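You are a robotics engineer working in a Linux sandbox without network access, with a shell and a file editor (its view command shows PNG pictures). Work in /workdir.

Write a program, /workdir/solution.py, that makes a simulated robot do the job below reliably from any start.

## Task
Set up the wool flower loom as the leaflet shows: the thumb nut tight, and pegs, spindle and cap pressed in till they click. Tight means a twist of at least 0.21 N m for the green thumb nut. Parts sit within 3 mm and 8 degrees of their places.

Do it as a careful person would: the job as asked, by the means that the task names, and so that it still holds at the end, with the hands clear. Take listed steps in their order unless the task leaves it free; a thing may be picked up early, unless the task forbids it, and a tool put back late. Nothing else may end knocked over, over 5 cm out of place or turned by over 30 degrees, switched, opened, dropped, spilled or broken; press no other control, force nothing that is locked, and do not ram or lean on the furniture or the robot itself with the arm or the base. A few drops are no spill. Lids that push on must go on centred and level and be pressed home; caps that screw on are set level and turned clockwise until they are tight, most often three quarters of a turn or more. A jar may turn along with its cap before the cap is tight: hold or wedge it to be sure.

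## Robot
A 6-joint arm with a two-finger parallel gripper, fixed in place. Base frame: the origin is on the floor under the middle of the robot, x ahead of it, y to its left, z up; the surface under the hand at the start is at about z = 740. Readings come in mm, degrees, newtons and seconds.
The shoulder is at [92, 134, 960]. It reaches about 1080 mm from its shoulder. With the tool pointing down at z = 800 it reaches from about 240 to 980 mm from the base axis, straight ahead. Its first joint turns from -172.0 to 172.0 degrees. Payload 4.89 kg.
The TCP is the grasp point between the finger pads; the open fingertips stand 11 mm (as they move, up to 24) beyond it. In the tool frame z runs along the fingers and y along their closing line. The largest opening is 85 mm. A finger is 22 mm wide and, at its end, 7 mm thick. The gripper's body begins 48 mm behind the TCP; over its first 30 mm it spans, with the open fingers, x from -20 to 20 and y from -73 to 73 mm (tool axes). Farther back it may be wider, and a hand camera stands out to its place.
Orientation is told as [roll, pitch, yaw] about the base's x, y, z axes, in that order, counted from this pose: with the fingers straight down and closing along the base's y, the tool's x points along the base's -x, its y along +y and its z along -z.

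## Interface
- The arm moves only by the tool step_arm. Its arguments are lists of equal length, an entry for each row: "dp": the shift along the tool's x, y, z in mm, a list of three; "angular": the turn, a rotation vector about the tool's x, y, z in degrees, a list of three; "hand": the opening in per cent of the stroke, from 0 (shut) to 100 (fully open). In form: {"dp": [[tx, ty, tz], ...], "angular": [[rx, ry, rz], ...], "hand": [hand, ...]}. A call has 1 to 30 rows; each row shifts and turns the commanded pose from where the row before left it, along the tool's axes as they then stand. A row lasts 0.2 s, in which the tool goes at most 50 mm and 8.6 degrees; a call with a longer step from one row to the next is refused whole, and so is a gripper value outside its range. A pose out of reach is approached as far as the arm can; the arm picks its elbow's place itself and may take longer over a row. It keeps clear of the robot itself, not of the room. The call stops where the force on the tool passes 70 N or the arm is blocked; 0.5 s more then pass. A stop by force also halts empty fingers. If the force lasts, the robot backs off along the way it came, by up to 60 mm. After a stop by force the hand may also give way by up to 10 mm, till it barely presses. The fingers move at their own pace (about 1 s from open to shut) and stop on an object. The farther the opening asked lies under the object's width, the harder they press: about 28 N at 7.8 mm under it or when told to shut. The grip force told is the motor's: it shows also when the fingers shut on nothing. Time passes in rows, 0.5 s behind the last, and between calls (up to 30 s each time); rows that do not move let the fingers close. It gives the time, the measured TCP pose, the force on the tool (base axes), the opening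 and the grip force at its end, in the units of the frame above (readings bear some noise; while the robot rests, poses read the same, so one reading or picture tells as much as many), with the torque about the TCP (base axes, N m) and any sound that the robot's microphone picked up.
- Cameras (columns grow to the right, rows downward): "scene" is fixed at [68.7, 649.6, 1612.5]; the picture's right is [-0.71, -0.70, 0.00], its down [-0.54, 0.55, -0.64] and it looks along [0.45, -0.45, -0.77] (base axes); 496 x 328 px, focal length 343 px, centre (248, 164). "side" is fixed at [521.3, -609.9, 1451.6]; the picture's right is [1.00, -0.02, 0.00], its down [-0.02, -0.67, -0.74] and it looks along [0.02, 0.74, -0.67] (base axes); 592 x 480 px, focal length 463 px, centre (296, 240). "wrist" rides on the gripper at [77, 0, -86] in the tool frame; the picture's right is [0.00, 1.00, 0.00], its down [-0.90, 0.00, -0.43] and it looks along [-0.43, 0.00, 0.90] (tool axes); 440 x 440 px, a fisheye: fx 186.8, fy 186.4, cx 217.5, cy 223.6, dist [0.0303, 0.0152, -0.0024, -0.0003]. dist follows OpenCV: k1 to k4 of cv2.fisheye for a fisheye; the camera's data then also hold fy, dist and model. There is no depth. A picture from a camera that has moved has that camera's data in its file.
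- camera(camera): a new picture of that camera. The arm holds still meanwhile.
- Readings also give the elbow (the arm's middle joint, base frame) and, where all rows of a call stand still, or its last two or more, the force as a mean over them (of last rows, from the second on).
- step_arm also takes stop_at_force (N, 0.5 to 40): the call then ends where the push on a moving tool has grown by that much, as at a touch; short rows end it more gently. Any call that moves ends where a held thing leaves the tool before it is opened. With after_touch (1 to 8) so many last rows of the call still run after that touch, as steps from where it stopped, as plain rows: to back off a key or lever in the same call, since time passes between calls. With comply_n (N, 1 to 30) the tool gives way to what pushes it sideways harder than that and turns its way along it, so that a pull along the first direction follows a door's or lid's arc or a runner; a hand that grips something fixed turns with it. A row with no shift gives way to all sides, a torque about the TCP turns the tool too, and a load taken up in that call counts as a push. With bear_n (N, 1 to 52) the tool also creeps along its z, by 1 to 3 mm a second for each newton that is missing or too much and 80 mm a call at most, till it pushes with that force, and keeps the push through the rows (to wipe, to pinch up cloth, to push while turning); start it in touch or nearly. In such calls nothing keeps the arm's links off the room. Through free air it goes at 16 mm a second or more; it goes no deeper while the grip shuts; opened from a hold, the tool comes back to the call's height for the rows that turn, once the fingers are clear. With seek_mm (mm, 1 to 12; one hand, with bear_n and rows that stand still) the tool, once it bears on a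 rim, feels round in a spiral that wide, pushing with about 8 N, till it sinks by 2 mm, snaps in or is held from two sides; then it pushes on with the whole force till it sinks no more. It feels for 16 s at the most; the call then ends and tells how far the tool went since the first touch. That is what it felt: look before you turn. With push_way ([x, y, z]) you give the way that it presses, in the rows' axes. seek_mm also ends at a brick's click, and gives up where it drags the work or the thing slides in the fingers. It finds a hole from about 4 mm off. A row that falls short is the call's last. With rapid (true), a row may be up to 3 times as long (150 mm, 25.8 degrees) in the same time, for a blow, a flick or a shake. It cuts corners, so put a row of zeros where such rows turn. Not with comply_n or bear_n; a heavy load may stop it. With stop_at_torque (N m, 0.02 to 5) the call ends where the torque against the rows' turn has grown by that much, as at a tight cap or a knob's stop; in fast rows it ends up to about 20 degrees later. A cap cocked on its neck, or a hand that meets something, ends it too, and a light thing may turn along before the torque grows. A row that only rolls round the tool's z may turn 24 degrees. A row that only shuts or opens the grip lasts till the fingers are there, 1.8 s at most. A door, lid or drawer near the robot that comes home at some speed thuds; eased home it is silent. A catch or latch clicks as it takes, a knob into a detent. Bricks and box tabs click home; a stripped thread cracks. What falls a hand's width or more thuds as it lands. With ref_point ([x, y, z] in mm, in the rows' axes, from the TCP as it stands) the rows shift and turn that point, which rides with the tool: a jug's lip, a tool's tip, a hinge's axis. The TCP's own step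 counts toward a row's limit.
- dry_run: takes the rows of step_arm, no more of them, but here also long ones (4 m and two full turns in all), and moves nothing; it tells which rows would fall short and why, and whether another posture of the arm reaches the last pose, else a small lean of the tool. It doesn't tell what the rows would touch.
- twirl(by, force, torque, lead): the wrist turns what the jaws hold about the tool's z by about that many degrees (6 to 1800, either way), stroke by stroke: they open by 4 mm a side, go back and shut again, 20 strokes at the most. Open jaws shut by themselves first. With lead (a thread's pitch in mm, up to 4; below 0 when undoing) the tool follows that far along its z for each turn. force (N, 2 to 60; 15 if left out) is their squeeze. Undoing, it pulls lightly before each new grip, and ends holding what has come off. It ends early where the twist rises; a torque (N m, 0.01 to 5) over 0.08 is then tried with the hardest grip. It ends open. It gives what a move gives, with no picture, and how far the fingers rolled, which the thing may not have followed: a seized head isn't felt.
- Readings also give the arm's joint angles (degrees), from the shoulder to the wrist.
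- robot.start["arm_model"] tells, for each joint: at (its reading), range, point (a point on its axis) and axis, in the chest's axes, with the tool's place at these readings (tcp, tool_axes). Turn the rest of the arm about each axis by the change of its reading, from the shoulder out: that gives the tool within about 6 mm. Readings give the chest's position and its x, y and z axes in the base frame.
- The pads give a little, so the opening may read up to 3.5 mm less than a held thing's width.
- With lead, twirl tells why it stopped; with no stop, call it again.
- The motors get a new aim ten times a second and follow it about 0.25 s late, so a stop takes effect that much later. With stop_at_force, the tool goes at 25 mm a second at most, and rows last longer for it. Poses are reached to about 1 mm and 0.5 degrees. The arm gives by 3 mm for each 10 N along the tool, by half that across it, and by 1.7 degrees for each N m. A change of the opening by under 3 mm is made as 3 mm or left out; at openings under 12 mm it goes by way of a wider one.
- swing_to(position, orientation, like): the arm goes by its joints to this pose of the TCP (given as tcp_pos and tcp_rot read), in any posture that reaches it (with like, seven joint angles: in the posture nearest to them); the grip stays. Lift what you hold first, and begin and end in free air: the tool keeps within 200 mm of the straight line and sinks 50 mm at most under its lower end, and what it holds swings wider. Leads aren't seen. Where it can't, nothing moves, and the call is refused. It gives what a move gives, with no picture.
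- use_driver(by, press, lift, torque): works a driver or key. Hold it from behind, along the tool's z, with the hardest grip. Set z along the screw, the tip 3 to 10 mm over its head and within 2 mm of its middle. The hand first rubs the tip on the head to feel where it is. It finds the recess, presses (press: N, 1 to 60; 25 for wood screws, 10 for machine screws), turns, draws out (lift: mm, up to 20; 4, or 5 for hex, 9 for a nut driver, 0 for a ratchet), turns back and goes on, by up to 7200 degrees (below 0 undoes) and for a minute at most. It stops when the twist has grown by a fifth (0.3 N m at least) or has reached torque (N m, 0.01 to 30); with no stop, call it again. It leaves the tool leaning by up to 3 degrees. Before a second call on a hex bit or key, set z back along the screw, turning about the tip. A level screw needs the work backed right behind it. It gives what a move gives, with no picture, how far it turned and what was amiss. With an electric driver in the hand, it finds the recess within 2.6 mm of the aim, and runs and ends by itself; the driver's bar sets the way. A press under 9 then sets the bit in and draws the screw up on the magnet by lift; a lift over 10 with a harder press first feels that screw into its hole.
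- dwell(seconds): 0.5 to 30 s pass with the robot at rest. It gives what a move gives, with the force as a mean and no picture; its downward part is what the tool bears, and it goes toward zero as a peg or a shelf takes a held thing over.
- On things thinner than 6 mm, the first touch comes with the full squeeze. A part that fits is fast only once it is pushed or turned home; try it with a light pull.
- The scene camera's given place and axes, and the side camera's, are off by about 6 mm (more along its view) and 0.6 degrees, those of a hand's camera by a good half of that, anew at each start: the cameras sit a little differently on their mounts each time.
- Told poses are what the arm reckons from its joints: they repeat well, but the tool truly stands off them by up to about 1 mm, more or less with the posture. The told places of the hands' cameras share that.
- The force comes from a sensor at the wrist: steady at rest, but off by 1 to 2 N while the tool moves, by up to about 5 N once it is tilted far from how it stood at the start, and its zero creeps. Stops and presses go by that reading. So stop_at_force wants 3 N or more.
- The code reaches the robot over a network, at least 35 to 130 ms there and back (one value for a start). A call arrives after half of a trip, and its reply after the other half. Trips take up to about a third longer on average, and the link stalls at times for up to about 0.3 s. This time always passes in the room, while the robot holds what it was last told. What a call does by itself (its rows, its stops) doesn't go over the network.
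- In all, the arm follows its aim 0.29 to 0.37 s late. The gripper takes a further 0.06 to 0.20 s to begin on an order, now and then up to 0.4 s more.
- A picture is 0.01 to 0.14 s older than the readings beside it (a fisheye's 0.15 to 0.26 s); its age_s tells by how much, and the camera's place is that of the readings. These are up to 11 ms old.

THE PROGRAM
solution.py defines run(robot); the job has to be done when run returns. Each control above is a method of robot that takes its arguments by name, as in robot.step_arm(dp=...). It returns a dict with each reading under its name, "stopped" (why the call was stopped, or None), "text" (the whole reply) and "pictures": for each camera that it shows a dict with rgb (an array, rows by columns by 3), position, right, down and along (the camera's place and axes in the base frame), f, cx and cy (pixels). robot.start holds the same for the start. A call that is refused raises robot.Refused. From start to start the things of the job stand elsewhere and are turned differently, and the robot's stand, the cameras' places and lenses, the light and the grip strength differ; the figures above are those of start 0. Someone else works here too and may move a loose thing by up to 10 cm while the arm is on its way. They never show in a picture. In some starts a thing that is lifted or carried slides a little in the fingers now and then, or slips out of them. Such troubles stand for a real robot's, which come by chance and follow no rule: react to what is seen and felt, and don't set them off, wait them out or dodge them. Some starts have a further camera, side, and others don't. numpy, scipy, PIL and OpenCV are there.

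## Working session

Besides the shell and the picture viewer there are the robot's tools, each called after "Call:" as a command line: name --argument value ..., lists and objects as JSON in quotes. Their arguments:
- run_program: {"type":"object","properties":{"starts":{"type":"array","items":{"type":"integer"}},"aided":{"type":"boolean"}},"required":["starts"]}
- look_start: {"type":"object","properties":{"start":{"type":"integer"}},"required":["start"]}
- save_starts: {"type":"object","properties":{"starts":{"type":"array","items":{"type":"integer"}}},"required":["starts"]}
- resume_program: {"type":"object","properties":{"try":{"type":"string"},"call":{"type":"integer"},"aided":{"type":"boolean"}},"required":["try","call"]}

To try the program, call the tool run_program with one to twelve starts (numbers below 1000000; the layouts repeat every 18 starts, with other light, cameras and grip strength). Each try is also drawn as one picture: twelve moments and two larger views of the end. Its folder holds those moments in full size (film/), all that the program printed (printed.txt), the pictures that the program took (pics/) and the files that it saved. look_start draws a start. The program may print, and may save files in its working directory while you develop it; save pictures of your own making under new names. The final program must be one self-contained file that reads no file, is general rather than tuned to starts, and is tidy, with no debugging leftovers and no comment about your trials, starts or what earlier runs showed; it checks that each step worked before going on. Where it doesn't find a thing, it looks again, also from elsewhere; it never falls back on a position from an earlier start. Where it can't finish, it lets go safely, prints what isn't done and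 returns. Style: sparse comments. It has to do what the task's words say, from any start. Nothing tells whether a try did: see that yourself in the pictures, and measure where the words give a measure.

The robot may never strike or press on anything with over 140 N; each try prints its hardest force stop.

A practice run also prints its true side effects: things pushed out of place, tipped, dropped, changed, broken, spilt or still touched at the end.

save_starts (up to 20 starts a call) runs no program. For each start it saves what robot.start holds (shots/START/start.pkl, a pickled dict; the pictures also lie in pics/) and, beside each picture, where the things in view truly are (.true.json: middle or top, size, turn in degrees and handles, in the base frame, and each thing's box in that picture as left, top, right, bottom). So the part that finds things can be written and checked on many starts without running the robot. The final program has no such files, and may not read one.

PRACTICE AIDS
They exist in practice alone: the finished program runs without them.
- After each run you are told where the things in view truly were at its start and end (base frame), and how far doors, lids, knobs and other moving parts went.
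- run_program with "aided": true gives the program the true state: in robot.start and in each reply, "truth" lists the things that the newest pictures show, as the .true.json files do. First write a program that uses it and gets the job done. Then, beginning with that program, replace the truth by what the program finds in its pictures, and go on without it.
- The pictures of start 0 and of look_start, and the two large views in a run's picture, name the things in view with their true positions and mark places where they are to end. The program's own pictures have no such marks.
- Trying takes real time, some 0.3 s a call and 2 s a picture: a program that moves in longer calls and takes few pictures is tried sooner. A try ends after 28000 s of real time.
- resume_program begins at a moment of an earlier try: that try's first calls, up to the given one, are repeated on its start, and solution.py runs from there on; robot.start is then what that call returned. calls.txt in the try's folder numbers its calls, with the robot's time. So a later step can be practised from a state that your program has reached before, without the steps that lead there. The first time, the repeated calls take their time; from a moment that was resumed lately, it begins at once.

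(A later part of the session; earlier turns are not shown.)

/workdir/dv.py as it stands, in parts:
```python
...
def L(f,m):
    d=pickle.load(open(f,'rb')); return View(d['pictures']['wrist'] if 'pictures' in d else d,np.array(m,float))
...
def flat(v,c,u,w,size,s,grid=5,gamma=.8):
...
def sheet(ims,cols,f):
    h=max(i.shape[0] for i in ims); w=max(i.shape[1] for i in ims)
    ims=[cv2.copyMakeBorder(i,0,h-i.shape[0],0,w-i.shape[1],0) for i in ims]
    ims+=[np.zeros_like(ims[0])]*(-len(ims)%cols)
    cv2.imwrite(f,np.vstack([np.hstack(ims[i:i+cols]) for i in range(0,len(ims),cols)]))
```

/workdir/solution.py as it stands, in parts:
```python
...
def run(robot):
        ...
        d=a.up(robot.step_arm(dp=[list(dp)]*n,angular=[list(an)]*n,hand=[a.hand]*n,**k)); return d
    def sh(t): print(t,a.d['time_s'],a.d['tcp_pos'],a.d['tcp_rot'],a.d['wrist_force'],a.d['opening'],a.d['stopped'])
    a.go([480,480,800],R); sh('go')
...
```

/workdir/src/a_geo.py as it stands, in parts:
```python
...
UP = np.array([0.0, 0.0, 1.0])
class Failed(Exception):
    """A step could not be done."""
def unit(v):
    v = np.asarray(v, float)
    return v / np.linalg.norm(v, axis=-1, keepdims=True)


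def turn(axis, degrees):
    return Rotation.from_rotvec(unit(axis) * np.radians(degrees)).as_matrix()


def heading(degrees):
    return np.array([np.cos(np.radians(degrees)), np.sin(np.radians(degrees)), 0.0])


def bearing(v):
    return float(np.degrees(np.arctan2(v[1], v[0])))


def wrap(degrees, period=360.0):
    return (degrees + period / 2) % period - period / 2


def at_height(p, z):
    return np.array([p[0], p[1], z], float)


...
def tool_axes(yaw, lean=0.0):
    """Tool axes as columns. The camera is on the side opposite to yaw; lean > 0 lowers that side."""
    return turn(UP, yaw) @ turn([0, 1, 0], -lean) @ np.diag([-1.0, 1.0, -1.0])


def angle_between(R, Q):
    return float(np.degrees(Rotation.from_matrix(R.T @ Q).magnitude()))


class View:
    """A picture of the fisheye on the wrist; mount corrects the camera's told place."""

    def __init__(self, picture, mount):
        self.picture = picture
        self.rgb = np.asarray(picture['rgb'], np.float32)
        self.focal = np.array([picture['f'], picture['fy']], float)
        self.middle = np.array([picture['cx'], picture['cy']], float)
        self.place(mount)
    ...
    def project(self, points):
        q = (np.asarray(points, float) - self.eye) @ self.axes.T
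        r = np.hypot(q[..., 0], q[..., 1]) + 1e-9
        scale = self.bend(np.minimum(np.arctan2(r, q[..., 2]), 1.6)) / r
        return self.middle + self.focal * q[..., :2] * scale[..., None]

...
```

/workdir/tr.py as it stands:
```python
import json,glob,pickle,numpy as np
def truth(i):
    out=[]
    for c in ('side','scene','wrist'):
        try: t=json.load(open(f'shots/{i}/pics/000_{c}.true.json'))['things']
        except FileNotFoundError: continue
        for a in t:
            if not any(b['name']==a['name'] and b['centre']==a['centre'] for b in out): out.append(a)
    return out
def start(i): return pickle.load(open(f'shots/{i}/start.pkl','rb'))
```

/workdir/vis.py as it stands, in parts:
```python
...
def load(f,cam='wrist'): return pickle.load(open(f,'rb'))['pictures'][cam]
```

View /workdir/v/a.png

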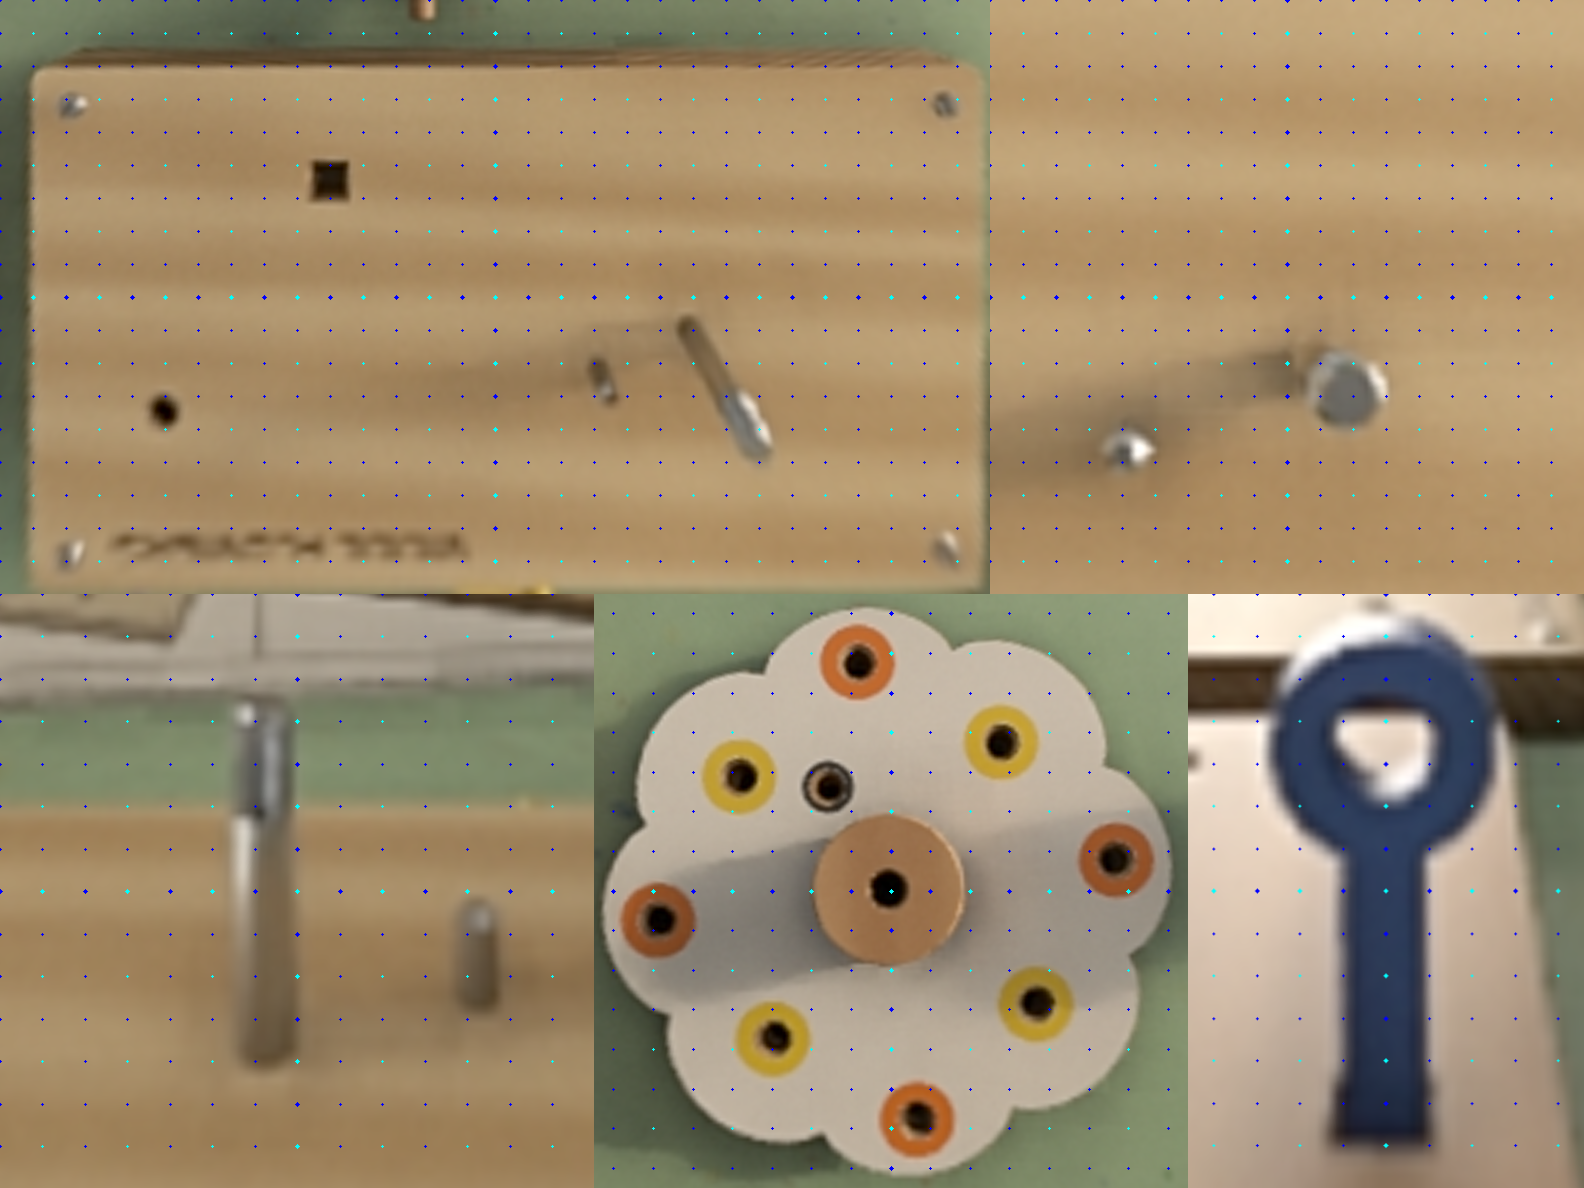

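Call:
save_starts --starts '[18,19,21,23,24,25,27,28,29,33,34,35,36,37,39,41,42,43,46,47]'

```text
shots/18: start.pkl, pics/000_scene.true.json, pics/000_wrist.true.json, pics/000_side.true.json
shots/19: start.pkl, pics/000_scene.true.json, pics/000_wrist.true.json, pics/000_side.true.json
shots/21: start.pkl, pics/000_scene.true.json, pics/000_wrist.true.json, pics/000_side.true.json
shots/23: start.pkl, pics/000_scene.true.json, pics/000_wrist.true.json, pics/000_side.true.json
shots/24: start.pkl, pics/000_scene.true.json, pics/000_wrist.true.json, pics/000_side.true.json
shots/25: start.pkl, pics/000_scene.true.json, pics/000_wrist.true.json, pics/000_side.true.json
shots/27: start.pkl, pics/000_scene.true.json, pics/000_wrist.true.json, pics/000_side.true.json
shots/28: start.pkl, pics/000_scene.true.json, pics/000_wrist.true.json, pics/000_side.true.json
shots/29: start.pkl, pics/000_scene.true.json, pics/000_wrist.true.json, pics/000_side.true.json
shots/33: start.pkl, pics/000_scene.true.json, pics/000_wrist.true.json, pics/000_side.true.json
shots/34: start.pkl, pics/000_scene.true.json, pics/000_wrist.true.json, pics/000_side.true.json
shots/35: start.pkl, pics/000_scene.true.json, pics/000_wrist.true.json, pics/000_side.true.json
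shots/36: start.pkl, pics/000_scene.true.json, pics/000_wrist.true.json, pics/000_side.true.json
shots/37: start.pkl, pics/000_scene.true.json, pics/000_wrist.true.json, pics/000_side.true.json
shots/39: start.pkl, pics/000_scene.true.json, pics/000_wrist.true.json, pics/000_side.true.json
shots/41: start.pkl, pics/000_scene.true.json, pics/000_wrist.true.json, pics/000_side.true.json
shots/42: start.pkl, pics/000_scene.true.json, pics/000_wrist.true.json, pics/000_side.true.json
shots/43: start.pkl, pics/000_scene.true.json, pics/000_wrist.true.json, pics/000_side.true.json
shots/46: start.pkl, pics/000_scene.true.json, pics/000_wrist.true.json, pics/000_side.true.json
shots/47: start.pkl, pics/000_scene.true.json, pics/000_wrist.true.json, pics/000_side.true.json
```

```bash
cd /workdir; cat > t2.py <<'E'
exec(open('src/a_geo.py').read()); exec(open('dv.py').read())
from tr import *
import os
S={}
for i in sorted(map(int,os.listdir('shots'))):
    v=View(start(i)['pictures']['wrist'],np.zeros(6)); l=np.log(cv2.GaussianBlur(v.rgb,(0,0),.6)+4)
    ab=np.dstack([l[...,0]-l[...,1],l[...,1]-l[...,2],l.mean(2)])
    g=(ab[...,0]<-.08)&(ab[...,1]>.1)&(v.rgb[...,1]>50); t=np.median(ab[g],0)
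    S.setdefault('table',[]).append(t); S.setdefault('table1%',[]).append(np.percentile(ab[g]-t,1,0)); S.setdefault('table99%',[]).append(np.percentile(ab[g]-t,99,0))
    for a in json.load(open(f'shots/{i}/pics/000_wrist.true.json'))['things']:
        c=np.array(a['centre'],float)
        if a['name'].endswith('disc'): c=c+heading(a['yaw']+65)*30
        if a['name'].endswith('block'): c[2]=760
        if a['name'].endswith('guide'): c[2]=805
        u=np.round(v.project(c)).astype(int)
        if np.hypot(*(u-220))>170 or u[1]>255: continue
        w=(ab[u[1]-2:u[1]+3,u[0]-2:u[0]+3]-t).reshape(-1,3); k=np.argsort(-np.hypot(w[:,0],w[:,1]))[:6]
        S.setdefault(a['name'],[]).append(np.median(w[k],0))
for k,x in S.items(): print(k,len(x),np.round(np.percentile(x,[0,10,50,90,100],0),2).T.tolist())
print([ (i,'side' in start(i)['pictures']) for i in sorted(map(int,os.listdir('shots'))) if 'side' not in start(i)['pictures']])
print([(a['name'],a['centre'],a['yaw']) for a in truth(21)][:8])
E
python3 t2.py
```

```text
table 38 [[-0.29, -0.21, -0.16, -0.11, -0.09], [0.16, 0.19, 0.23, 0.28, 0.3], [4.32, 4.5, 4.67, 4.79, 4.88]]
table1% 38 [[-0.1, -0.04, -0.03, -0.02, -0.02], [-0.12, -0.09, -0.06, -0.04, -0.04], [-0.52, -0.48, -0.4, -0.28, -0.21]]
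table99% 38 [[0.01, 0.03, 0.07, 0.1, 0.13], [0.03, 0.03, 0.04, 0.05, 0.14], [0.07, 0.12, 0.19, 0.29, 0.47]]
blue yarn guide 17 [[-0.46, -0.35, -0.19, -0.11, -0.03], [-0.92, -0.82, -0.76, -0.68, -0.64], [-1.09, -0.8, -0.39, -0.29, -0.21]]
green thumb nut 11 [[-0.6, -0.51, -0.27, 0.06, 0.18], [0.43, 0.45, 0.59, 0.82, 0.85], [-1.33, -1.16, -0.87, -0.65, -0.59]]
orange loom peg 87 [[0.55, 0.71, 0.77, 0.83, 0.89], [0.17, 0.36, 0.49, 0.61, 0.75], [-1.14, -0.68, -0.36, -0.21, -0.09]]
yellow loom peg 93 [[0.24, 0.3, 0.33, 0.37, 0.47], [0.16, 0.63, 0.77, 0.91, 1.16], [-0.7, -0.49, -0.19, 0.02, 0.23]]
wooden spindle 17 [[0.35, 0.36, 0.39, 0.41, 0.42], [0.07, 0.08, 0.1, 0.14, 0.15], [-0.55, -0.44, -0.18, 0.0, 0.11]]
red spindle cap 12 [[1.15, 1.15, 1.22, 1.27, 1.27], [-0.16, -0.16, -0.12, -0.11, -0.1], [-0.85, -0.79, -0.46, -0.38, -0.29]]
peg block 24 [[0.39, 0.46, 0.47, 0.48, 0.49], [0.07, 0.12, 0.14, 0.16, 0.18], [-0.3, -0.24, -0.18, -0.13, -0.12]]
white petal disc 16 [[0.19, 0.2, 0.22, 0.34, 0.43], [-0.19, -0.19, -0.17, 0.03, 0.25], [-0.57, -0.21, 0.22, 0.35, 0.42]]
orange wool bobbin 8 [[0.47, 0.64, 0.79, 0.83, 0.84], [0.16, 0.32, 0.42, 0.5, 0.55], [-0.78, -0.74, -0.63, -0.45, -0.25]]
[]
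[('white petal disc', [680.0, 561.0, 755.0], -173.0), ('orange wool bobbin', [655.0, 738.0, 770.0], -140.0), ('blue yarn guide', [637.0, -10.0, 782.0], -90.0), ('green thumb nut', [456.0, 657.0, 748.0], -123.0), ('orange loom peg', [621.0, -178.0, 747.0], 122.0), ('orange loom peg', [465.0, 358.0, 747.0], -147.0), ('orange loom peg', [662.0, -60.0, 747.0], -54.0), ('orange loom peg', [714.0, -2.0, 747.0], 40.0)]
```

```bash
cd /workdir; cat > t3.py <<'E'
exec(open('src/a_geo.py').read()); exec(open('dv.py').read())
m=[-2.36,2.34,-4.66,.56,-.34,.19]; D='runs/004_start3/'
def ab(v):
    l=np.log(cv2.GaussianBlur(v.rgb,(0,0),.6)+6); return np.dstack([l[...,0]-l[...,1],l[...,1]-l[...,2],l.mean(2)])
for n,c in (('cal0',[600,250,762]),('op0',[465,358,747]),('yp0',[460,154,747]),('sp0',[469,272,750]),('cap0',[418,-65,755]),('nut0',[456,667,756]),('disc0',[680,590,754]),('bob1',[640,738,770]),('bob1',[655,752,800]),('gd1',[637,-10,805]),('blk0',[575,32,760]),('base1',[600,250,762])):
    v=L(D+n+'.pkl',m); x=ab(v); g=(x[...,0]<-.08)&(x[...,1]>.1)&(v.rgb[...,1]>50); t=np.median(x[g],0)
    u=np.round(v.project(c)).astype(int); w=(x[u[1]-4:u[1]+5,u[0]-4:u[0]+5]-t).reshape(-1,3)
    print(n,np.round(t,2),np.round(np.percentile(w,[10,50,90],0).T,2).tolist(), np.round(np.median((x-t)[400:420,200:240],(0,1)),2))
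def along(n,c,ang,size):
    v=L(D+n+'.pkl',m); u=heading(ang); return flat(v,c,u,np.cross(u,UP),size,14,grid=2.5)
sheet([along('op0',[464,358.3,746],32,(100,22)),along('yp0',[459,154.3,746],215,(100,22)),along('sp0',[468,272.4,749],181,(100,32))],1,'v/a.png')
E
python3 t3.py
```

```text
cal0 [-0.13  0.28  4.69] [[0.31, 0.32, 0.33], [0.07, 0.08, 0.09], [0.14, 0.18, 0.19]] [ 0.15 -0.2  -1.19]
op0 [-0.11  0.3   4.68] [[0.79, 0.82, 0.84], [0.54, 0.61, 0.68], [-0.74, -0.43, -0.06]] [ 0.13 -0.21 -1.27]
yp0 [-0.12  0.29  4.64] [[0.34, 0.35, 0.36], [1.02, 1.1, 1.13], [-0.51, -0.4, -0.0]] [ 0.15 -0.2  -1.17]
sp0 [-0.11  0.3   4.61] [[0.41, 0.42, 0.44], [0.11, 0.14, 0.16], [-0.42, -0.26, 0.28]] [ 0.14 -0.2  -1.23]
cap0 [-0.14  0.26  4.62] [[1.14, 1.21, 1.25], [-0.16, -0.14, -0.12], [-0.65, -0.54, -0.44]] [ 0.16 -0.17 -1.28]
nut0 [-0.12  0.31  4.81] [[-0.62, -0.6, -0.58], [0.49, 0.5, 0.54], [-0.58, -0.56, -0.52]] [ 0.15 -0.21 -1.23]
disc0 [-0.11  0.31  4.72] [[0.21, 0.22, 0.24], [-0.19, -0.18, -0.17], [0.07, 0.12, 0.14]] [ 0.15 -0.2  -1.23]
bob1 [-0.11  0.32  4.89] [[0.81, 0.82, 0.83], [0.41, 0.43, 0.45], [-0.63, -0.45, -0.28]] [ 0.11 -0.14 -1.46]
bob1 [-0.11  0.32  4.89] [[0.3, 0.32, 0.34], [0.05, 0.07, 0.11], [0.02, 0.1, 0.15]] [ 0.11 -0.14 -1.46]
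gd1 [-0.13  0.26  4.55] [[-0.26, -0.24, -0.14], [-0.78, -0.77, -0.58], [-0.29, -0.25, -0.11]] [ 0.17 -0.09 -1.41]
blk0 [-0.13  0.27  4.69] [[0.44, 0.45, 0.48], [0.12, 0.14, 0.15], [-0.18, -0.12, -0.03]] [ 0.17 -0.18 -1.18]
base1 [-0.12  0.29  4.65] [[0.31, 0.31, 0.32], [0.05, 0.06, 0.07], [0.2, 0.22, 0.23]] [ 0.18 -0.19 -1.21]
```

View /workdir/v/a.png

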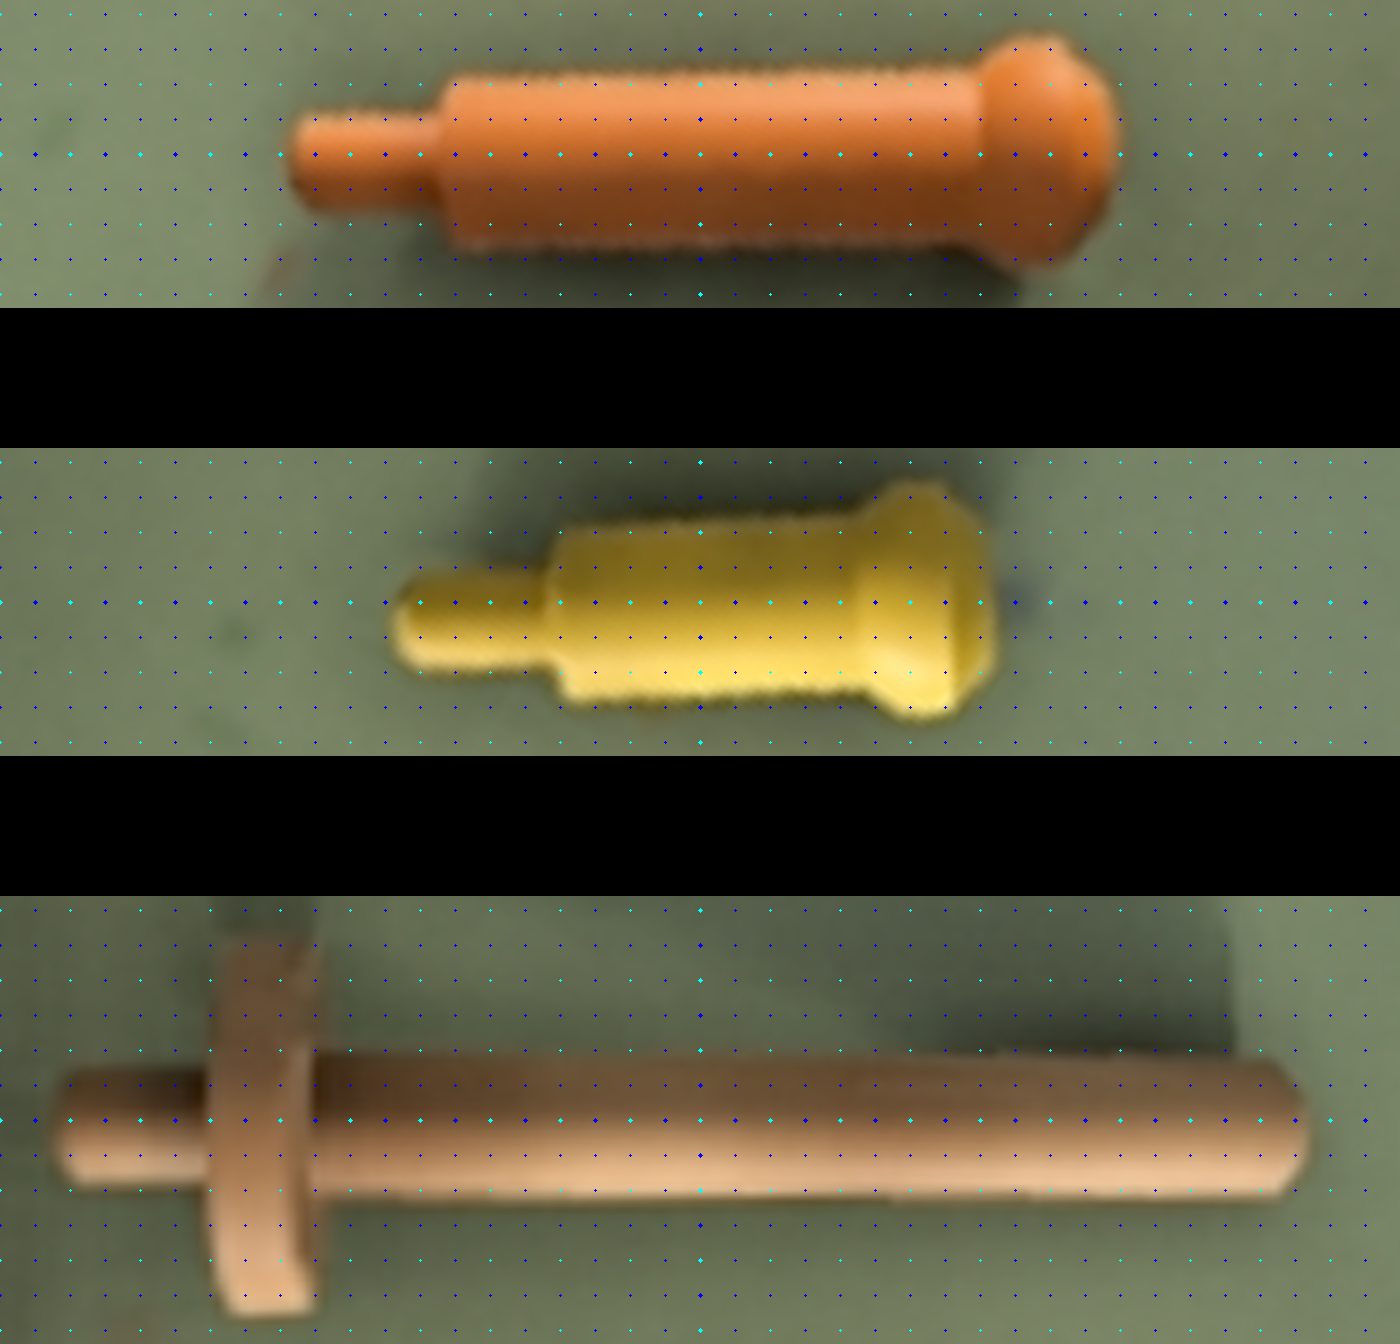

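```bash
cd /workdir
python3 - <<'E'
s=open('src/a_geo.py').read()
s=s[:s.index('class View:')]
open('src/a_geo.py','w').write(s)
E
cat > src/b_shapes.py <<'E'
# Shapes are lists of convex pieces, each an array of points. Lengths are in mm.

def peg_profile(length):
    return [(0, 2.5), (1, 3.5), (11, 3.5), (11, 6), (length - 9, 6), (length - 6, 8), (length - 3, 8), (length, 5)]


# Round parts: (distance from the lower end, radius).
PROFILE = {
    'yellow': peg_profile(41),
    'orange': peg_profile(57),
    'spindle': [(0, 3), (1, 4), (11.5, 4), (11.5, 13), (17.5, 13), (17.5, 5), (86, 5), (88, 3.5)],
    'nut': [(0, 14.6), (14.5, 14.6), (16, 13.3)],
    'cap': [(0, 11), (2, 12.5), (9, 13), (13, 12), (17, 8.5), (20, 3)],
    'bobbin': [(0, 24), (5, 24), (5, 22), (55, 22), (55, 24), (60, 24)],
    'disc': [(0, 68), (14, 68), (14, 17), (30, 17)],
}
# A lying part: the slope of its axis in degrees, and the height of the axis at the lower end.
LYING = {'yellow': (4.76, 5.07), 'orange': (2.86, 5.44), 'spindle': (-6.66, 14.94)}
BASE_SIZE = (160, 290, 22)
BLOCK_SIZE = (126, 170, 20)
# Places on the boards; y runs along the long side.
BOLT, GUIDE_HOLE, SPINDLE_HOLE = (0, 55), (-45, -55), (25, -105)
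BOLT_HEIGHT = 46
INDEX_RADIUS, INDEX_ANGLE = 30, -67.5
BLOCK_HOLES = [(x, y) for x in (-42, 0) for y in (-63, -21, 21, 63)] + [(42, 42)]
BLOCK_GUIDE = (42, -42)
DISC_THICK, RING_RADIUS = 14, 9
# The disc's peg holes: colour, radius and angle from the index hole.
RINGS = [('orange', 58, a - 22.5) if a % 90 == 0 else ('yellow', 47, a - 22.5) for a in range(0, 360, 45)]
LEAFLET_WIDTH, LEAFLET_DEPTH, LEAFLET_HEIGHT = 420, 195, 265


def circle(middle, axis, radius, count=24):
    u = unit(np.cross(axis, UP if abs(axis[2]) < 0.9 else [1, 0, 0]))
    t = np.linspace(0, 2 * np.pi, count, endpoint=False)[:, None]
    return middle + radius * (np.cos(t) * u + np.sin(t) * np.cross(axis, u))


def turned(kind, foot, axis=UP):
    rim = circle(np.zeros(3), axis, 1.0, 32)
    rims = [(s, foot + s * axis + r * rim) for s, r in PROFILE[kind]]
    return [np.vstack([a, b]) for (s, a), (t, b) in zip(rims, rims[1:]) if t > s]


def box(x, y, z):
    return np.array([[i, j, k] for i in x for j in y for k in z], float)


def on_board(pose, xy, z=0.0):
    """A point given in the frame pose = (x, y, z, yaw)."""
    return np.asarray(pose[:3], float) + turn(UP, pose[3]) @ [xy[0], xy[1], z]


def board(pose, size):
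    """A board whose top has its middle at pose."""
    corners = box((-size[0] / 2, size[0] / 2), (-size[1] / 2, size[1] / 2), (-size[2], 0))
    return [corners @ turn(UP, pose[3]).T + pose[:3]]


def lying(kind, middle, yaw, floor):
    """Lower end and axis of a part that lies on a level surface and points its head along yaw."""
    slope, height = LYING[kind]
    axis = heading(yaw) * np.cos(np.radians(slope)) + UP * np.sin(np.radians(slope))
    return at_height(at_height(middle, 0) - axis * PROFILE[kind][-1][0] / 2, floor + height), axis


def guide_shape(foot, axis, across):
    """The yarn guide; across is the direction through its eye."""
    frame = np.array([across, np.cross(axis, across), axis])
    t = np.radians(np.arange(0, 361, 30))
    eye = [[[x, r * np.cos(a), 56 + r * np.sin(a)] for x in (-5, 5) for r in (6.5, 13.2) for a in pair]
           for pair in zip(t, t[1:])]
    return [np.array(p) @ frame + foot for p in [box((-5, 5), (-5, 5), (0, 46))] + eye]


def tip_reach(opening):
    """How far the fingertips stand beyond the TCP."""
    return float(np.interp(opening, [0, 14, 24, 34, 51, 64, 75, 85], [23.9, 24.2, 23.8, 22.9, 20.8, 17.7, 14.5, 10.8]))


def finger_pieces(opening):
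    tip, y = tip_reach(opening), opening / 2
    return [box((-w, w), (side * a, side * b), z) for side in (1, -1)
            for w, a, b, z in ((11, y, y + 7, (tip - 38, tip)), (7.5, y + 7, y + 13.5, (tip - 38, tip - 6)))]


def body_pieces(opening):
    tip, y = tip_reach(opening), opening / 2
    pieces = []
    for side in (1, -1):
        for w, low, high in ((19.5, (y, y + 14, tip - 38), (5, 20, -80)),
                             (14, (y + 12, y + 29, tip - 42), (45, 62 + opening / 8, -64 - opening / 4))):
            pieces.append(np.array([[x, side * v, z] for x in (-w, w) for k in (0, 1)
                                    for v, z in ((high[k], high[2]), (low[k], low[2]))]))
    return pieces + [box((-20, 20), (-42, 42), (-100, -49))]


WRIST_PIECES = [box((-39, 39), (-39, 39), (-285, -100)), box((63, 99), (-17, 17), (-119, -83)),
                box((39, 63), (-10, 10), (-130, -106)), box((-58, -39), (-22, 22), (-123, -85))]
CAMERA = np.array([77.0, 0.0, -86.0])


def skin(piece, spacing):
    """Points on the faces of an eight-cornered piece."""
    c = piece.reshape(2, 2, 2, 3)
    steps = [np.linspace(0, 1, int(np.linalg.norm(np.diff(c, axis=i), axis=-1).max() / spacing) + 2) for i in range(3)]
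    grid = np.stack(np.meshgrid(*steps, indexing='ij'), -1).reshape(-1, 3)
    grid = grid[((grid == 0) | (grid == 1)).any(1)]
    u, v, w = (np.stack([1 - g, g], 1) for g in grid.T)
    return np.einsum('ni,nj,nk,ijkd->nd', u, v, w, c)


E
cat > src/c_vision.py <<'E'
# Colours as (log R/G, log G/B), counted from the colour of the table.
COLOURS = {'table': (0, 0), 'wood': (0.38, 0.1), 'grey': (0.2, -0.18), 'orange': (0.82, 0.55), 'yellow': (0.35, 1.0),
           'red': (1.2, -0.12), 'green': (-0.5, 0.48), 'blue': (-0.22, -0.76)}
COLOUR_OF = {'yellow': 'yellow', 'orange': 'orange', 'spindle': 'wood', 'nut': 'green', 'cap': 'red', 'guide': 'blue'}


def blur(image, sigma):
    return cv2.GaussianBlur(image, (0, 0), sigma)


def disk(radius):
    r = int(np.ceil(radius))
    return (np.hypot(*np.mgrid[-r:r + 1, -r:r + 1]) <= radius + 1e-6).astype(np.uint8)


def grow(image, radius):
    return cv2.dilate(np.asarray(image, np.float32), disk(radius))


class View:
    """A picture of the fisheye on the wrist; mount corrects the camera's told place."""

    def __init__(self, picture, mount, tool, opening, table_colour=None):
        self.picture, self.tool, self.opening = picture, tool, opening
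        self.focal = np.array([picture['f'], picture['fy']], float)
        self.middle = np.array([picture['cx'], picture['cy']], float)
        self.place(mount)
        self.rgb = np.asarray(picture['rgb'], np.float32)
        logs = np.log(blur(self.rgb, 0.6) + 6)
        self.light = self.rgb.mean(2)
        self.chroma = np.dstack([logs[..., 0] - logs[..., 1], logs[..., 1] - logs[..., 2]])
        self.clear = self.unhidden()
        self.table_colour = self.find_table_colour() if table_colour is None else table_colour
        self.shares = {}

    def place(self, mount):
        axes = np.array([self.picture[k] for k in ('right', 'down', 'along')], float)
        self.eye = np.asarray(self.picture['position'], float) + mount[:3] @ axes
        self.axes = Rotation.from_rotvec(np.radians(mount[3:6])).as_matrix() @ axes

    def project(self, points):
        q = (np.asarray(points, float) - self.eye) @ self.axes.T
        r = np.hypot(q[..., 0], q[..., 1]) + 1e-9
        t = np.minimum(np.arctan2(r, q[..., 2]), 1.6)
        k, s = self.picture['dist'], t * t
        scale = t * (1 + s * (k[0] + s * (k[1] + s * (k[2] + s * k[3])))) / r
        return self.middle + self.focal * q[..., :2] * scale[..., None]

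    def unhidden(self):
        """1 where the picture shows the room, 0 on the hand and outside the lens's circle."""
        hand = np.zeros(self.light.shape, np.uint8)
        p, R = self.tool
        for piece in finger_pieces(self.opening) + body_pieces(self.opening) + WRIST_PIECES[:1]:
            pixels = self.project(skin(piece, 15) @ R.T + p)
            cv2.fillConvexPoly(hand, cv2.convexHull(np.round(pixels).astype(np.int32)), 1)
        rows, cols = np.indices(hand.shape)
        inside = np.hypot(cols - self.middle[0], rows - self.middle[1]) < 0.46 * hand.shape[0]
        return (inside & (grow(hand, 3) == 0)).astype(np.float32)

    def find_table_colour(self):
        a, b = self.chroma[..., 0], self.chroma[..., 1]
        lit = (self.clear > 0) & (self.light > 30)
        green = lit & (b - a > 0.5 * (np.percentile((b - a)[lit], 80) + 0.1))
        if green.sum() < 2000:
            raise Failed('the table is not in view')
        return np.median(self.chroma[green], 0)

    def share(self, colour):
        """How surely each pixel has this colour, from 0 to 1."""
        if colour not in self.shares:
            own, c = np.array(COLOURS[colour]), self.chroma - self.table_colour
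            ways = [(np.array(other), own - other) for name, other in COLOURS.items() if name != colour]
            lead = np.min([(c - other) @ way / (way @ way) for other, way in ways], 0)
            self.shares[colour] = np.clip(0.5 + 1.8 * (lead - 0.5), 0, 1).astype(np.float32)
        return self.shares[colour]


class Patch:
    """A flat grid in space onto which a view is mapped. If level, rows run along x and columns along y."""

    def __init__(self, view, middle, half, step, level=True):
        self.view, self.step = view, step
        middle = np.asarray(middle, float)
        self.normal = UP if level else unit(view.eye - middle)
        u = np.array([1.0, 0, 0]) if level else unit(np.cross(view.axes[0], self.normal))
        self.axes = np.array([u, np.cross(self.normal, u)])
        count = np.round(np.broadcast_to(half, 2) / step).astype(int)
        self.origin = middle - step * count @ self.axes
        self.shape = tuple(2 * count + 1)
        self.points = self.point(np.moveaxis(np.indices(self.shape), 0, -1))
        self.pixels = view.project(self.points).astype(np.float32)
        self.clear = self.take(view.clear)

    def point(self, cell):
        return self.origin + self.step * np.asarray(cell, float) @ self.axes

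    def take(self, image):
        return cv2.remap(image, self.pixels[..., 0], self.pixels[..., 1], cv2.INTER_LINEAR)

    def share(self, colour):
        return self.take(self.view.share(colour))

    def draw(self, pieces, fine=1):
        """The outline of a shape as the view's camera sees it."""
        canvas = np.zeros((self.shape[0] * fine, self.shape[1] * fine), np.uint8)
        eye = self.view.eye
        depth = (eye - self.origin) @ self.normal
        for piece in pieces:
            d = piece - eye
            q = eye + d * (depth / np.maximum(-d @ self.normal, 0.05 * depth))[:, None]
            cells = ((q - self.origin) @ self.axes.T / self.step + 0.5) * fine - 0.5
            hull = cv2.convexHull(np.round(cells[:, ::-1] * 16).astype(np.int32))
            cv2.fillConvexPoly(canvas, hull, 255, cv2.LINE_8, 4)
        return cv2.resize(canvas, self.shape[::-1], interpolation=cv2.INTER_AREA).astype(np.float32) / 255


def match_map(outline, seen, weight, rim=3):
    """For each shift of an outline: how well it is filled with the colour, less how much lies round it."""
    band = grow(outline, rim + 1) - grow(outline, 1)
    rows, cols = np.nonzero(band + outline)
    middle = np.array(outline.shape) // 2
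    r, c = np.abs(rows - middle[0]).max(), np.abs(cols - middle[1]).max()
    cut = np.s_[middle[0] - r:middle[0] + r + 1, middle[1] - c:middle[1] + c + 1]

    def mean(image, kernel):
        return cv2.filter2D(image, -1, kernel[cut] / kernel.sum(), borderType=cv2.BORDER_CONSTANT)

    return mean(weight * (2 * seen - 1), outline) - 0.6 * mean(weight * seen, band)


def best_match(patch, shape, yaws, seen, weight, allowed=True):
    """Best (score, x, y, yaw) for shape(x, y, yaw) on a level patch."""
    middle = patch.point(np.array(patch.shape) // 2)
    best = (-1.0, middle[0], middle[1], 0.0)
    for yaw in yaws:
        score = match_map(patch.draw(shape(middle[0], middle[1], yaw), 2), seen, weight)
        score = np.where(allowed, score, -1)
        cell = np.unravel_index(np.argmax(score), score.shape)
        best = max(best, (float(score[cell]), *patch.point(cell)[:2], float(yaw)))
    return best


def fit_outline(sights, shape, start, steps, stiffness=0.02):
    """Fits shape(*x) to sights = [(patch, seen, weight)]. Returns x and the share of the outline that agrees."""
    x, steps = np.array(start, float), np.asarray(steps, float)
    for sigma, rounds in ((3.0, 3), (1.3, 4)):
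        def misfit(values):
            pieces = shape(*values)
            return np.concatenate([blur(w * (p.draw(pieces, 3) - seen), sigma).ravel() for p, seen, w in sights])

        for _ in range(rounds):
            J = np.array([(misfit(x + d) - misfit(x - d)) / 2 for d in np.diag(steps)], float)
            pull = stiffness * (x - start) / steps
            change = np.clip(np.linalg.solve(J @ J.T + stiffness * np.eye(len(x)), -J @ misfit(x) - pull), -4, 4)
            x += change * steps
            if np.abs(change).max() < 0.08:
                break
    drawn = [(p.draw(shape(*x), 3), seen, w) for p, seen, w in sights]
    return x, sum((d * w * (seen > 0.5)).sum() for d, seen, w in drawn) / (sum((d * w).sum() for d, _, w in drawn) + 20)


def dark_spot(view, near, radius, search):
    """The middle of a hole in a light surface, or None."""
    patch = Patch(view, near, search + radius + 5, 0.4)
    light = patch.take(view.light)
    off = np.linalg.norm(patch.points - near, axis=-1)
    spot = patch.point(np.unravel_index(np.argmin(np.where(off < search, blur(light, radius * 1.2), 1e9)), off.shape))
    for _ in range(3):
        off = np.linalg.norm(patch.points - spot, axis=-1)
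        round_it = (off > radius + 1.5) & (off < radius + 4)
        ground, darkest = np.median(light[round_it]), light[off < radius].min()
        if darkest > 0.5 * ground or patch.clear[off < radius + 3].min() < 1 \
                or np.percentile(light[round_it], 5) < 0.6 * ground:
            return None
        weight = np.clip(2 * (ground - light) / (ground - darkest) - 0.5, 0, 1) * (off < radius + 2)
        spot = np.tensordot(weight, patch.points, 2) / weight.sum()
    return spot


E
cat > src/d_arm.py <<'E'
class Pose:
    """A place of the TCP with the closing line level."""

    def __init__(self, p, yaw, lean=0.0):
        self.p, self.yaw, self.lean = np.array(p, float), float(yaw), float(lean)
        self.R = tool_axes(yaw, lean)

    def shifted(self, by):
        return Pose(self.p + by, self.yaw, self.lean)

    def lifted(self, z):
        return Pose(at_height(self.p, z), self.yaw, self.lean)

    def towards(self, other, share):
        return Pose(*(a + share * (b - a) for a, b in ((self.p, other.p), (self.yaw, other.yaw), (self.lean, other.lean))))

    def world(self, local):
        return np.asarray(local, float) @ self.R.T + self.p

    def local(self, point):
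        return (np.asarray(point, float) - self.p) @ self.R


def pose_with(local, point, yaw, lean=0.0):
    """The pose that brings a point of the tool to a point of the room."""
    return Pose(point - tool_axes(yaw, lean) @ local, yaw, lean)


class Kinematics:
    def __init__(self, start):
        model = start['arm_model']
        point, axis = np.array(model['point']), np.array(model['axis'])
        side = axis[1]

        def span(a, b):
            return np.linalg.norm(np.cross(b - a, side))

        self.shoulder = np.array(start['chest position']) + at_height(point[0], point[1][2])
        centre = point[6] - axis[6] * ((point[6] - point[5]) @ axis[6])
        self.offset = (centre - point[0]) @ side
        self.upper, self.fore, self.wrist = span(point[1], point[3]), span(point[3], point[4]), span(point[5], centre)
        self.hand = np.linalg.norm(np.array(model['tcp']) - centre)

    def pan(self, pose):
        w = pose.p - self.hand * pose.R[:, 2] - self.shoulder
        return bearing(w) - np.degrees(np.arcsin(min(1.0, self.offset / np.hypot(w[0], w[1]))))

    def unwound(self, pose):
        """The same pose, its yaw counted so that the last joint stays in its range."""
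        pan = self.pan(pose)
        return Pose(pose.p, pan + wrap(pose.yaw - pan), pose.lean)

    def solve(self, pose):
        """(degrees to spare in the joints, points on the wrist); the first is negative out of reach."""
        pan, z = self.pan(pose), pose.R[:, 2]
        out, side = heading(pan), heading(pan + 90)
        centre = pose.p - self.hand * z
        link = unit(np.cross(side, z) + 1e-9)
        elbow_end = centre + self.wrist * link
        reach = np.hypot((elbow_end - self.shoulder) @ out, elbow_end[2] - self.shoulder[2])
        cosine = (reach ** 2 - self.upper ** 2 - self.fore ** 2) / (2 * self.upper * self.fore)
        elbow = np.degrees(np.arccos(np.clip(cosine, -1, 1)))
        roll = np.degrees(np.arctan2(-link @ pose.R[:, 1], link @ pose.R[:, 0]))
        roll = pan - pose.yaw + wrap(roll - pan + pose.yaw)
        spare = min(elbow - 22, 142 - elbow, 168 - abs(roll), 68 - np.degrees(np.arcsin(min(1.0, abs(z @ side)))))
        return spare, np.array([elbow_end - side * k for k in (-15, 60, 135, 175)] + [centre])


class Arm:
    """Moves the hand and keeps track of the pose that it was last told."""

    def __init__(self, robot):
        self.robot = robot
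        self.kin = Kinematics(robot.start)
        self.hand = 100.0
        self.sounds = []
        self.read(robot.start)
        self.aim = self.pose
        self.aim_R = self.R

    def read(self, reply):
        self.reply = reply
        self.p = np.array(reply['tcp_pos'], float)
        self.R = Rotation.from_euler('xyz', reply['tcp_rot'], degrees=True).as_matrix() @ tool_axes(0)
        yaw = bearing(self.R[:, 1]) - 90
        guess = reply['joint angles'][0] - reply['joint angles'][-1]
        lean = np.degrees(np.arctan2(self.R[:, 2] @ heading(yaw), -self.R[2, 2]))
        self.pose = Pose(self.p, guess + wrap(yaw - guess), lean)
        self.force = np.array(reply['wrist_force'], float)
        self.opening, self.squeeze = reply['opening'], reply['finger_force']
        self.stopped = reply['stopped']
        self.sounds += [line for line in reply['text'].splitlines() if 'click' in line]
        return reply

    def resync(self):
        self.aim, self.aim_R = self.pose, self.R

    def follow(self, poses, **options):
        """Runs one row for each pose; False if it was stopped on the way."""
        for first in range(0, len(poses), 30):
            p, R, dp, angular = self.aim.p, self.aim_R, [], []
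            for pose in poses[first:first + 30]:
                dp.append((R.T @ (pose.p - p)).tolist())
                angular.append(Rotation.from_matrix(R.T @ pose.R).as_rotvec(degrees=True).tolist())
                p, R = pose.p, pose.R
            begin = self.aim
            self.read(self.robot.step_arm(dp=dp, angular=angular, hand=[self.hand] * len(dp), **options))
            self.aim, self.aim_R = pose, pose.R
            if self.stopped or np.linalg.norm(self.p - pose.p) > 12:
                way = pose.p - begin.p
                share = (self.p - begin.p) @ way / (way @ way + 1e-9)
                self.aim = begin.towards(pose, share)
                self.aim_R = self.aim.R
                if np.linalg.norm(self.aim.p - self.p) > 2.5 or angle_between(self.aim_R, self.R) > 1.5:
                    self.resync()
                return False
        return True

    def move(self, *stations, step=40.0, turn_step=7.5, settle=0, **options):
        poses, here = [], self.aim
        for there in stations:
            size = max(np.linalg.norm(there.p - here.p) / step,
                       np.hypot(there.yaw - here.yaw, there.lean - here.lean) / turn_step)
            count = int(np.ceil(size)) + (1 if size > 2 else 0)
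            shares = np.arange(1, count + 1) / max(count, 1)
            if size > 2:
                shares = (np.arange(1, count + 1) - 0.5) / (count - 1)
                shares[-1] = 1
            poses += [here.towards(there, s) for s in shares]
            here = there
        done = self.follow(poses + [here] * max(settle, 0 if poses else 1), **options)
        if done and settle and not options:
            self.correct()
        return done

    def correct(self):
        """Draws the reckoned aim a little towards the readings, so that it cannot drift."""
        if np.linalg.norm(self.p - self.aim.p) < 3:
            self.aim = self.aim.shifted(0.3 * (self.p - self.aim.p))
            self.aim_R = self.aim_R @ Rotation.from_rotvec(0.3 * Rotation.from_matrix(self.aim_R.T @ self.R).as_rotvec()).as_matrix()

    def probe(self, by, force, step=1.0):
        """Moves in a line till the force rises; True at a touch."""
        count = int(np.ceil(np.linalg.norm(by) / step))
        poses = [self.aim.shifted(np.asarray(by) * (i + 1) / count) for i in range(count)]
        return not self.follow(poses, stop_at_force=force)

    def set_opening(self, width):
        self.hand = float(np.clip(width / 0.85, 0, 100))

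    def fingers(self, width):
        self.set_opening(width)
        self.follow([self.aim] * 3)


E
cat > build.sh <<'E'
#!/bin/bash
cd /workdir; cat src/*.py $@ > solution.py; python3 -m py_compile solution.py
E
chmod +x build.sh
cat > dv.py <<'E'
import pickle,glob
def L(f,m,tc=None):
    d=pickle.load(open(f,'rb'))
    pic=d['pictures']['wrist'] if 'pictures' in d else d['picture']
    if 'tool' in d: return View(pic,np.array(m,float),d['tool'],d['opening'],tc)
    return mk(pic,m,85,tc)
def mk(pic,m=np.zeros(6),op=85,tc=None):
    A=np.array([pic[k] for k in ('right','down','along')]); T=np.array([[0,1,0],[-.9028,0,-.43],[-.43,0,.9028]])
    R=A.T@T; p=np.array(pic['position'])-R@[77.3,0,-85.7]
    return View(pic,np.array(m,float),(p,R),op,tc)
def bgr(v): return np.ascontiguousarray(v.rgb[...,::-1])
def flat(v,c,u,w,size,s,grid=5,gamma=.8):
    size=np.broadcast_to(size,2)
    X,Y=np.meshgrid((np.arange(int(size[0]*s))+.5)/s-size[0]/2,(np.arange(int(size[1]*s))+.5)/s-size[1]/2)
    P=np.array(c,float)+X[...,None]*np.array(u)+Y[...,None]*np.array(w)
    uv=v.project(P).astype(np.float32); im=cv2.remap(bgr(v),uv[...,0],uv[...,1],cv2.INTER_CUBIC)
    im=(255*(np.clip(im,0,255)/255)**gamma).astype(np.uint8)
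    if grid:
      for i in np.arange(-int(size[0]/2/grid),size[0]/2/grid):
        for j in np.arange(-int(size[1]/2/grid),size[1]/2/grid):
            cv2.circle(im,(int((i*grid+size[0]/2)*s),int((j*grid+size[1]/2)*s)),2 if i==0 or j==0 else 1,(255,255,0) if (i%2==0 and j%2==0) else (255,0,0),-1)
    return im
def face(v,c,size,s,**k):
    a=unit(np.array(c)-v.eye); u=unit(np.cross(a,UP)); return flat(v,c,u,np.cross(a,u),size,s,**k)
def top(v,c,size,s,**k): return flat(v,c,[0,1,0],[1,0,0],size,s,**k)
def overlay(v,c,half,step,shapes,level=True):
    p=Patch(v,c,half,step,level); im=(255*(np.clip(p.take(bgr(v)),0,255)/255)**.8).astype(np.uint8)
    im[p.clear<.5]//=2
    for s in shapes:
        cs,_=cv2.findContours((p.draw(s,2)>.5).astype(np.uint8),cv2.RETR_LIST,cv2.CHAIN_APPROX_NONE); cv2.drawContours(im,cs,-1,(255,255,0),1)
    return im
def sheet(ims,cols,f):
    h=max(i.shape[0] for i in ims); w=max(i.shape[1] for i in ims)
    ims=[cv2.copyMakeBorder(i,0,h-i.shape[0],0,w-i.shape[1],0) for i in ims]
    ims+=[np.zeros_like(ims[0])]*(-len(ims)%cols)
    cv2.imwrite(f,np.vstack([np.hstack(ims[i:i+cols]) for i in range(0,len(ims),cols)]))
E
cat > lib.py <<'E'
import glob
for _f in sorted(glob.glob('/workdir/src/*.py')): exec(compile(open(_f).read(),_f,'exec'))
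exec(open('/workdir/dv.py').read())
from tr import *
np.set_printoptions(precision=2,suppress=True,linewidth=160)
E
cat > t4.py <<'E'
from lib import *
import time
m=[-2.36,2.34,-4.66,.56,-.34,.19]; D='runs/004_start3/'
k=Kinematics(start(3)); print(vars(k))
print(k.solve(Pose([811.3,287.8,974.9],0,35)),k.pan(Pose([811.3,287.8,974.9],0,35)))
for r in (950,970,985,1000): print(r,[round(k.solve(Pose([r*.7,r*.714,z],40,l))[0]) for z in (765,830) for l in (0,10,20,30)])
ims=[]
for n,kind,c in (('op0','orange',[465,358]),('cal0','orange',[465,358]),('yp0','yellow',[460,154]),('cal0','yellow',[460,154]),('sp0','spindle',[469,272]),('cal0','spindle',[469,272])):
    t=time.time(); v=L(D+n+'.pkl',m)
    sh=lambda x,y,a: turned(kind,*lying(kind,[x,y],a,739))
    p=Patch(v,[*c,746],60,1.0); s=p.share(COLOUR_OF[kind]); w=p.clear*(1-grow(p.draw(board([604,299.5,761,0],BASE_SIZE)),2))
    b=best_match(p,sh,range(0,360,8),s,w); t1=time.time()
    p=Patch(v,[b[1],b[2],746],PROFILE[kind][-1][0]/2+10,.6); w=p.clear*(1-grow(p.draw(board([604,299.5,761,0],BASE_SIZE)),2))
    x,q=fit_outline([(p,p.share(COLOUR_OF[kind]),w)],sh,b[1:],[.5,.5,1.5])
    print(n,np.array(b),x,round(q,2),round(t1-t,2),round(time.time()-t1,2))
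    ims.append(overlay(v,[*c,746],50,.25,[sh(*x)]))
v=L(D+'cal0.pkl',m); ims.append((bgr(v)*(.5+.5*v.clear[...,None])).astype(np.uint8))
v=L(D+'cap1.pkl',m); ims.append(overlay(v,[417,-64.5,749],20,.1,[turned('cap',np.array([417,-64.5,739]))],False))
sheet(ims,4,'v/a.png')
E
python3 t4.py
```

```text
{'shoulder': array([ 59.9,   0.2, 960. ]), 'offset': np.float64(134.0277949360524), 'upper': np.float64(425.00051488678116), 'fore': np.float64(392.07479930299576), 'wrist': np.float64(99.96643025250818), 'hand': np.float64(242.01264748652346)}
(np.float64(56.726955430646754), array([[ 588.63,  282.76, 1116.92],
       [ 606.43,  209.9 , 1116.92],
       [ 624.22,  137.04, 1116.92],
       [ 633.72,   98.18, 1116.92],
       [ 672.49,  287.8 , 1173.15]])) 13.726406495999115
950 [1, 22, 34, 42, -4, 20, 33, 42]
970 [-22, 13, 27, 37, -22, 11, 27, 37]
985 [-22, 5, 22, 32, -22, 2, 21, 32]
1000 [-22, -6, 16, 27, -22, -12, 15, 27]
op0 [  0.51 464.   358.    32.  ] [464.23 357.43  32.4 ] 0.76 0.15 0.01
cal0 [  0.16 465.   357.    32.  ] [465.   357.47  32.96] 0.6 0.13 0.02
yp0 [  0.55 459.   155.   216.  ] [459.13 154.7  217.42] 0.78 0.11 0.01
cal0 [  0.47 460.   155.   216.  ] [460.17 154.95 217.6 ] 0.75 0.11 0.01
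sp0 [  0.72 468.   273.   184.  ] [468.09 273.06 180.87] 0.98 0.13 0.01
cal0 [  0.58 468.   273.   184.  ] [468.43 272.41 180.71] 0.92 0.13 0.02
```

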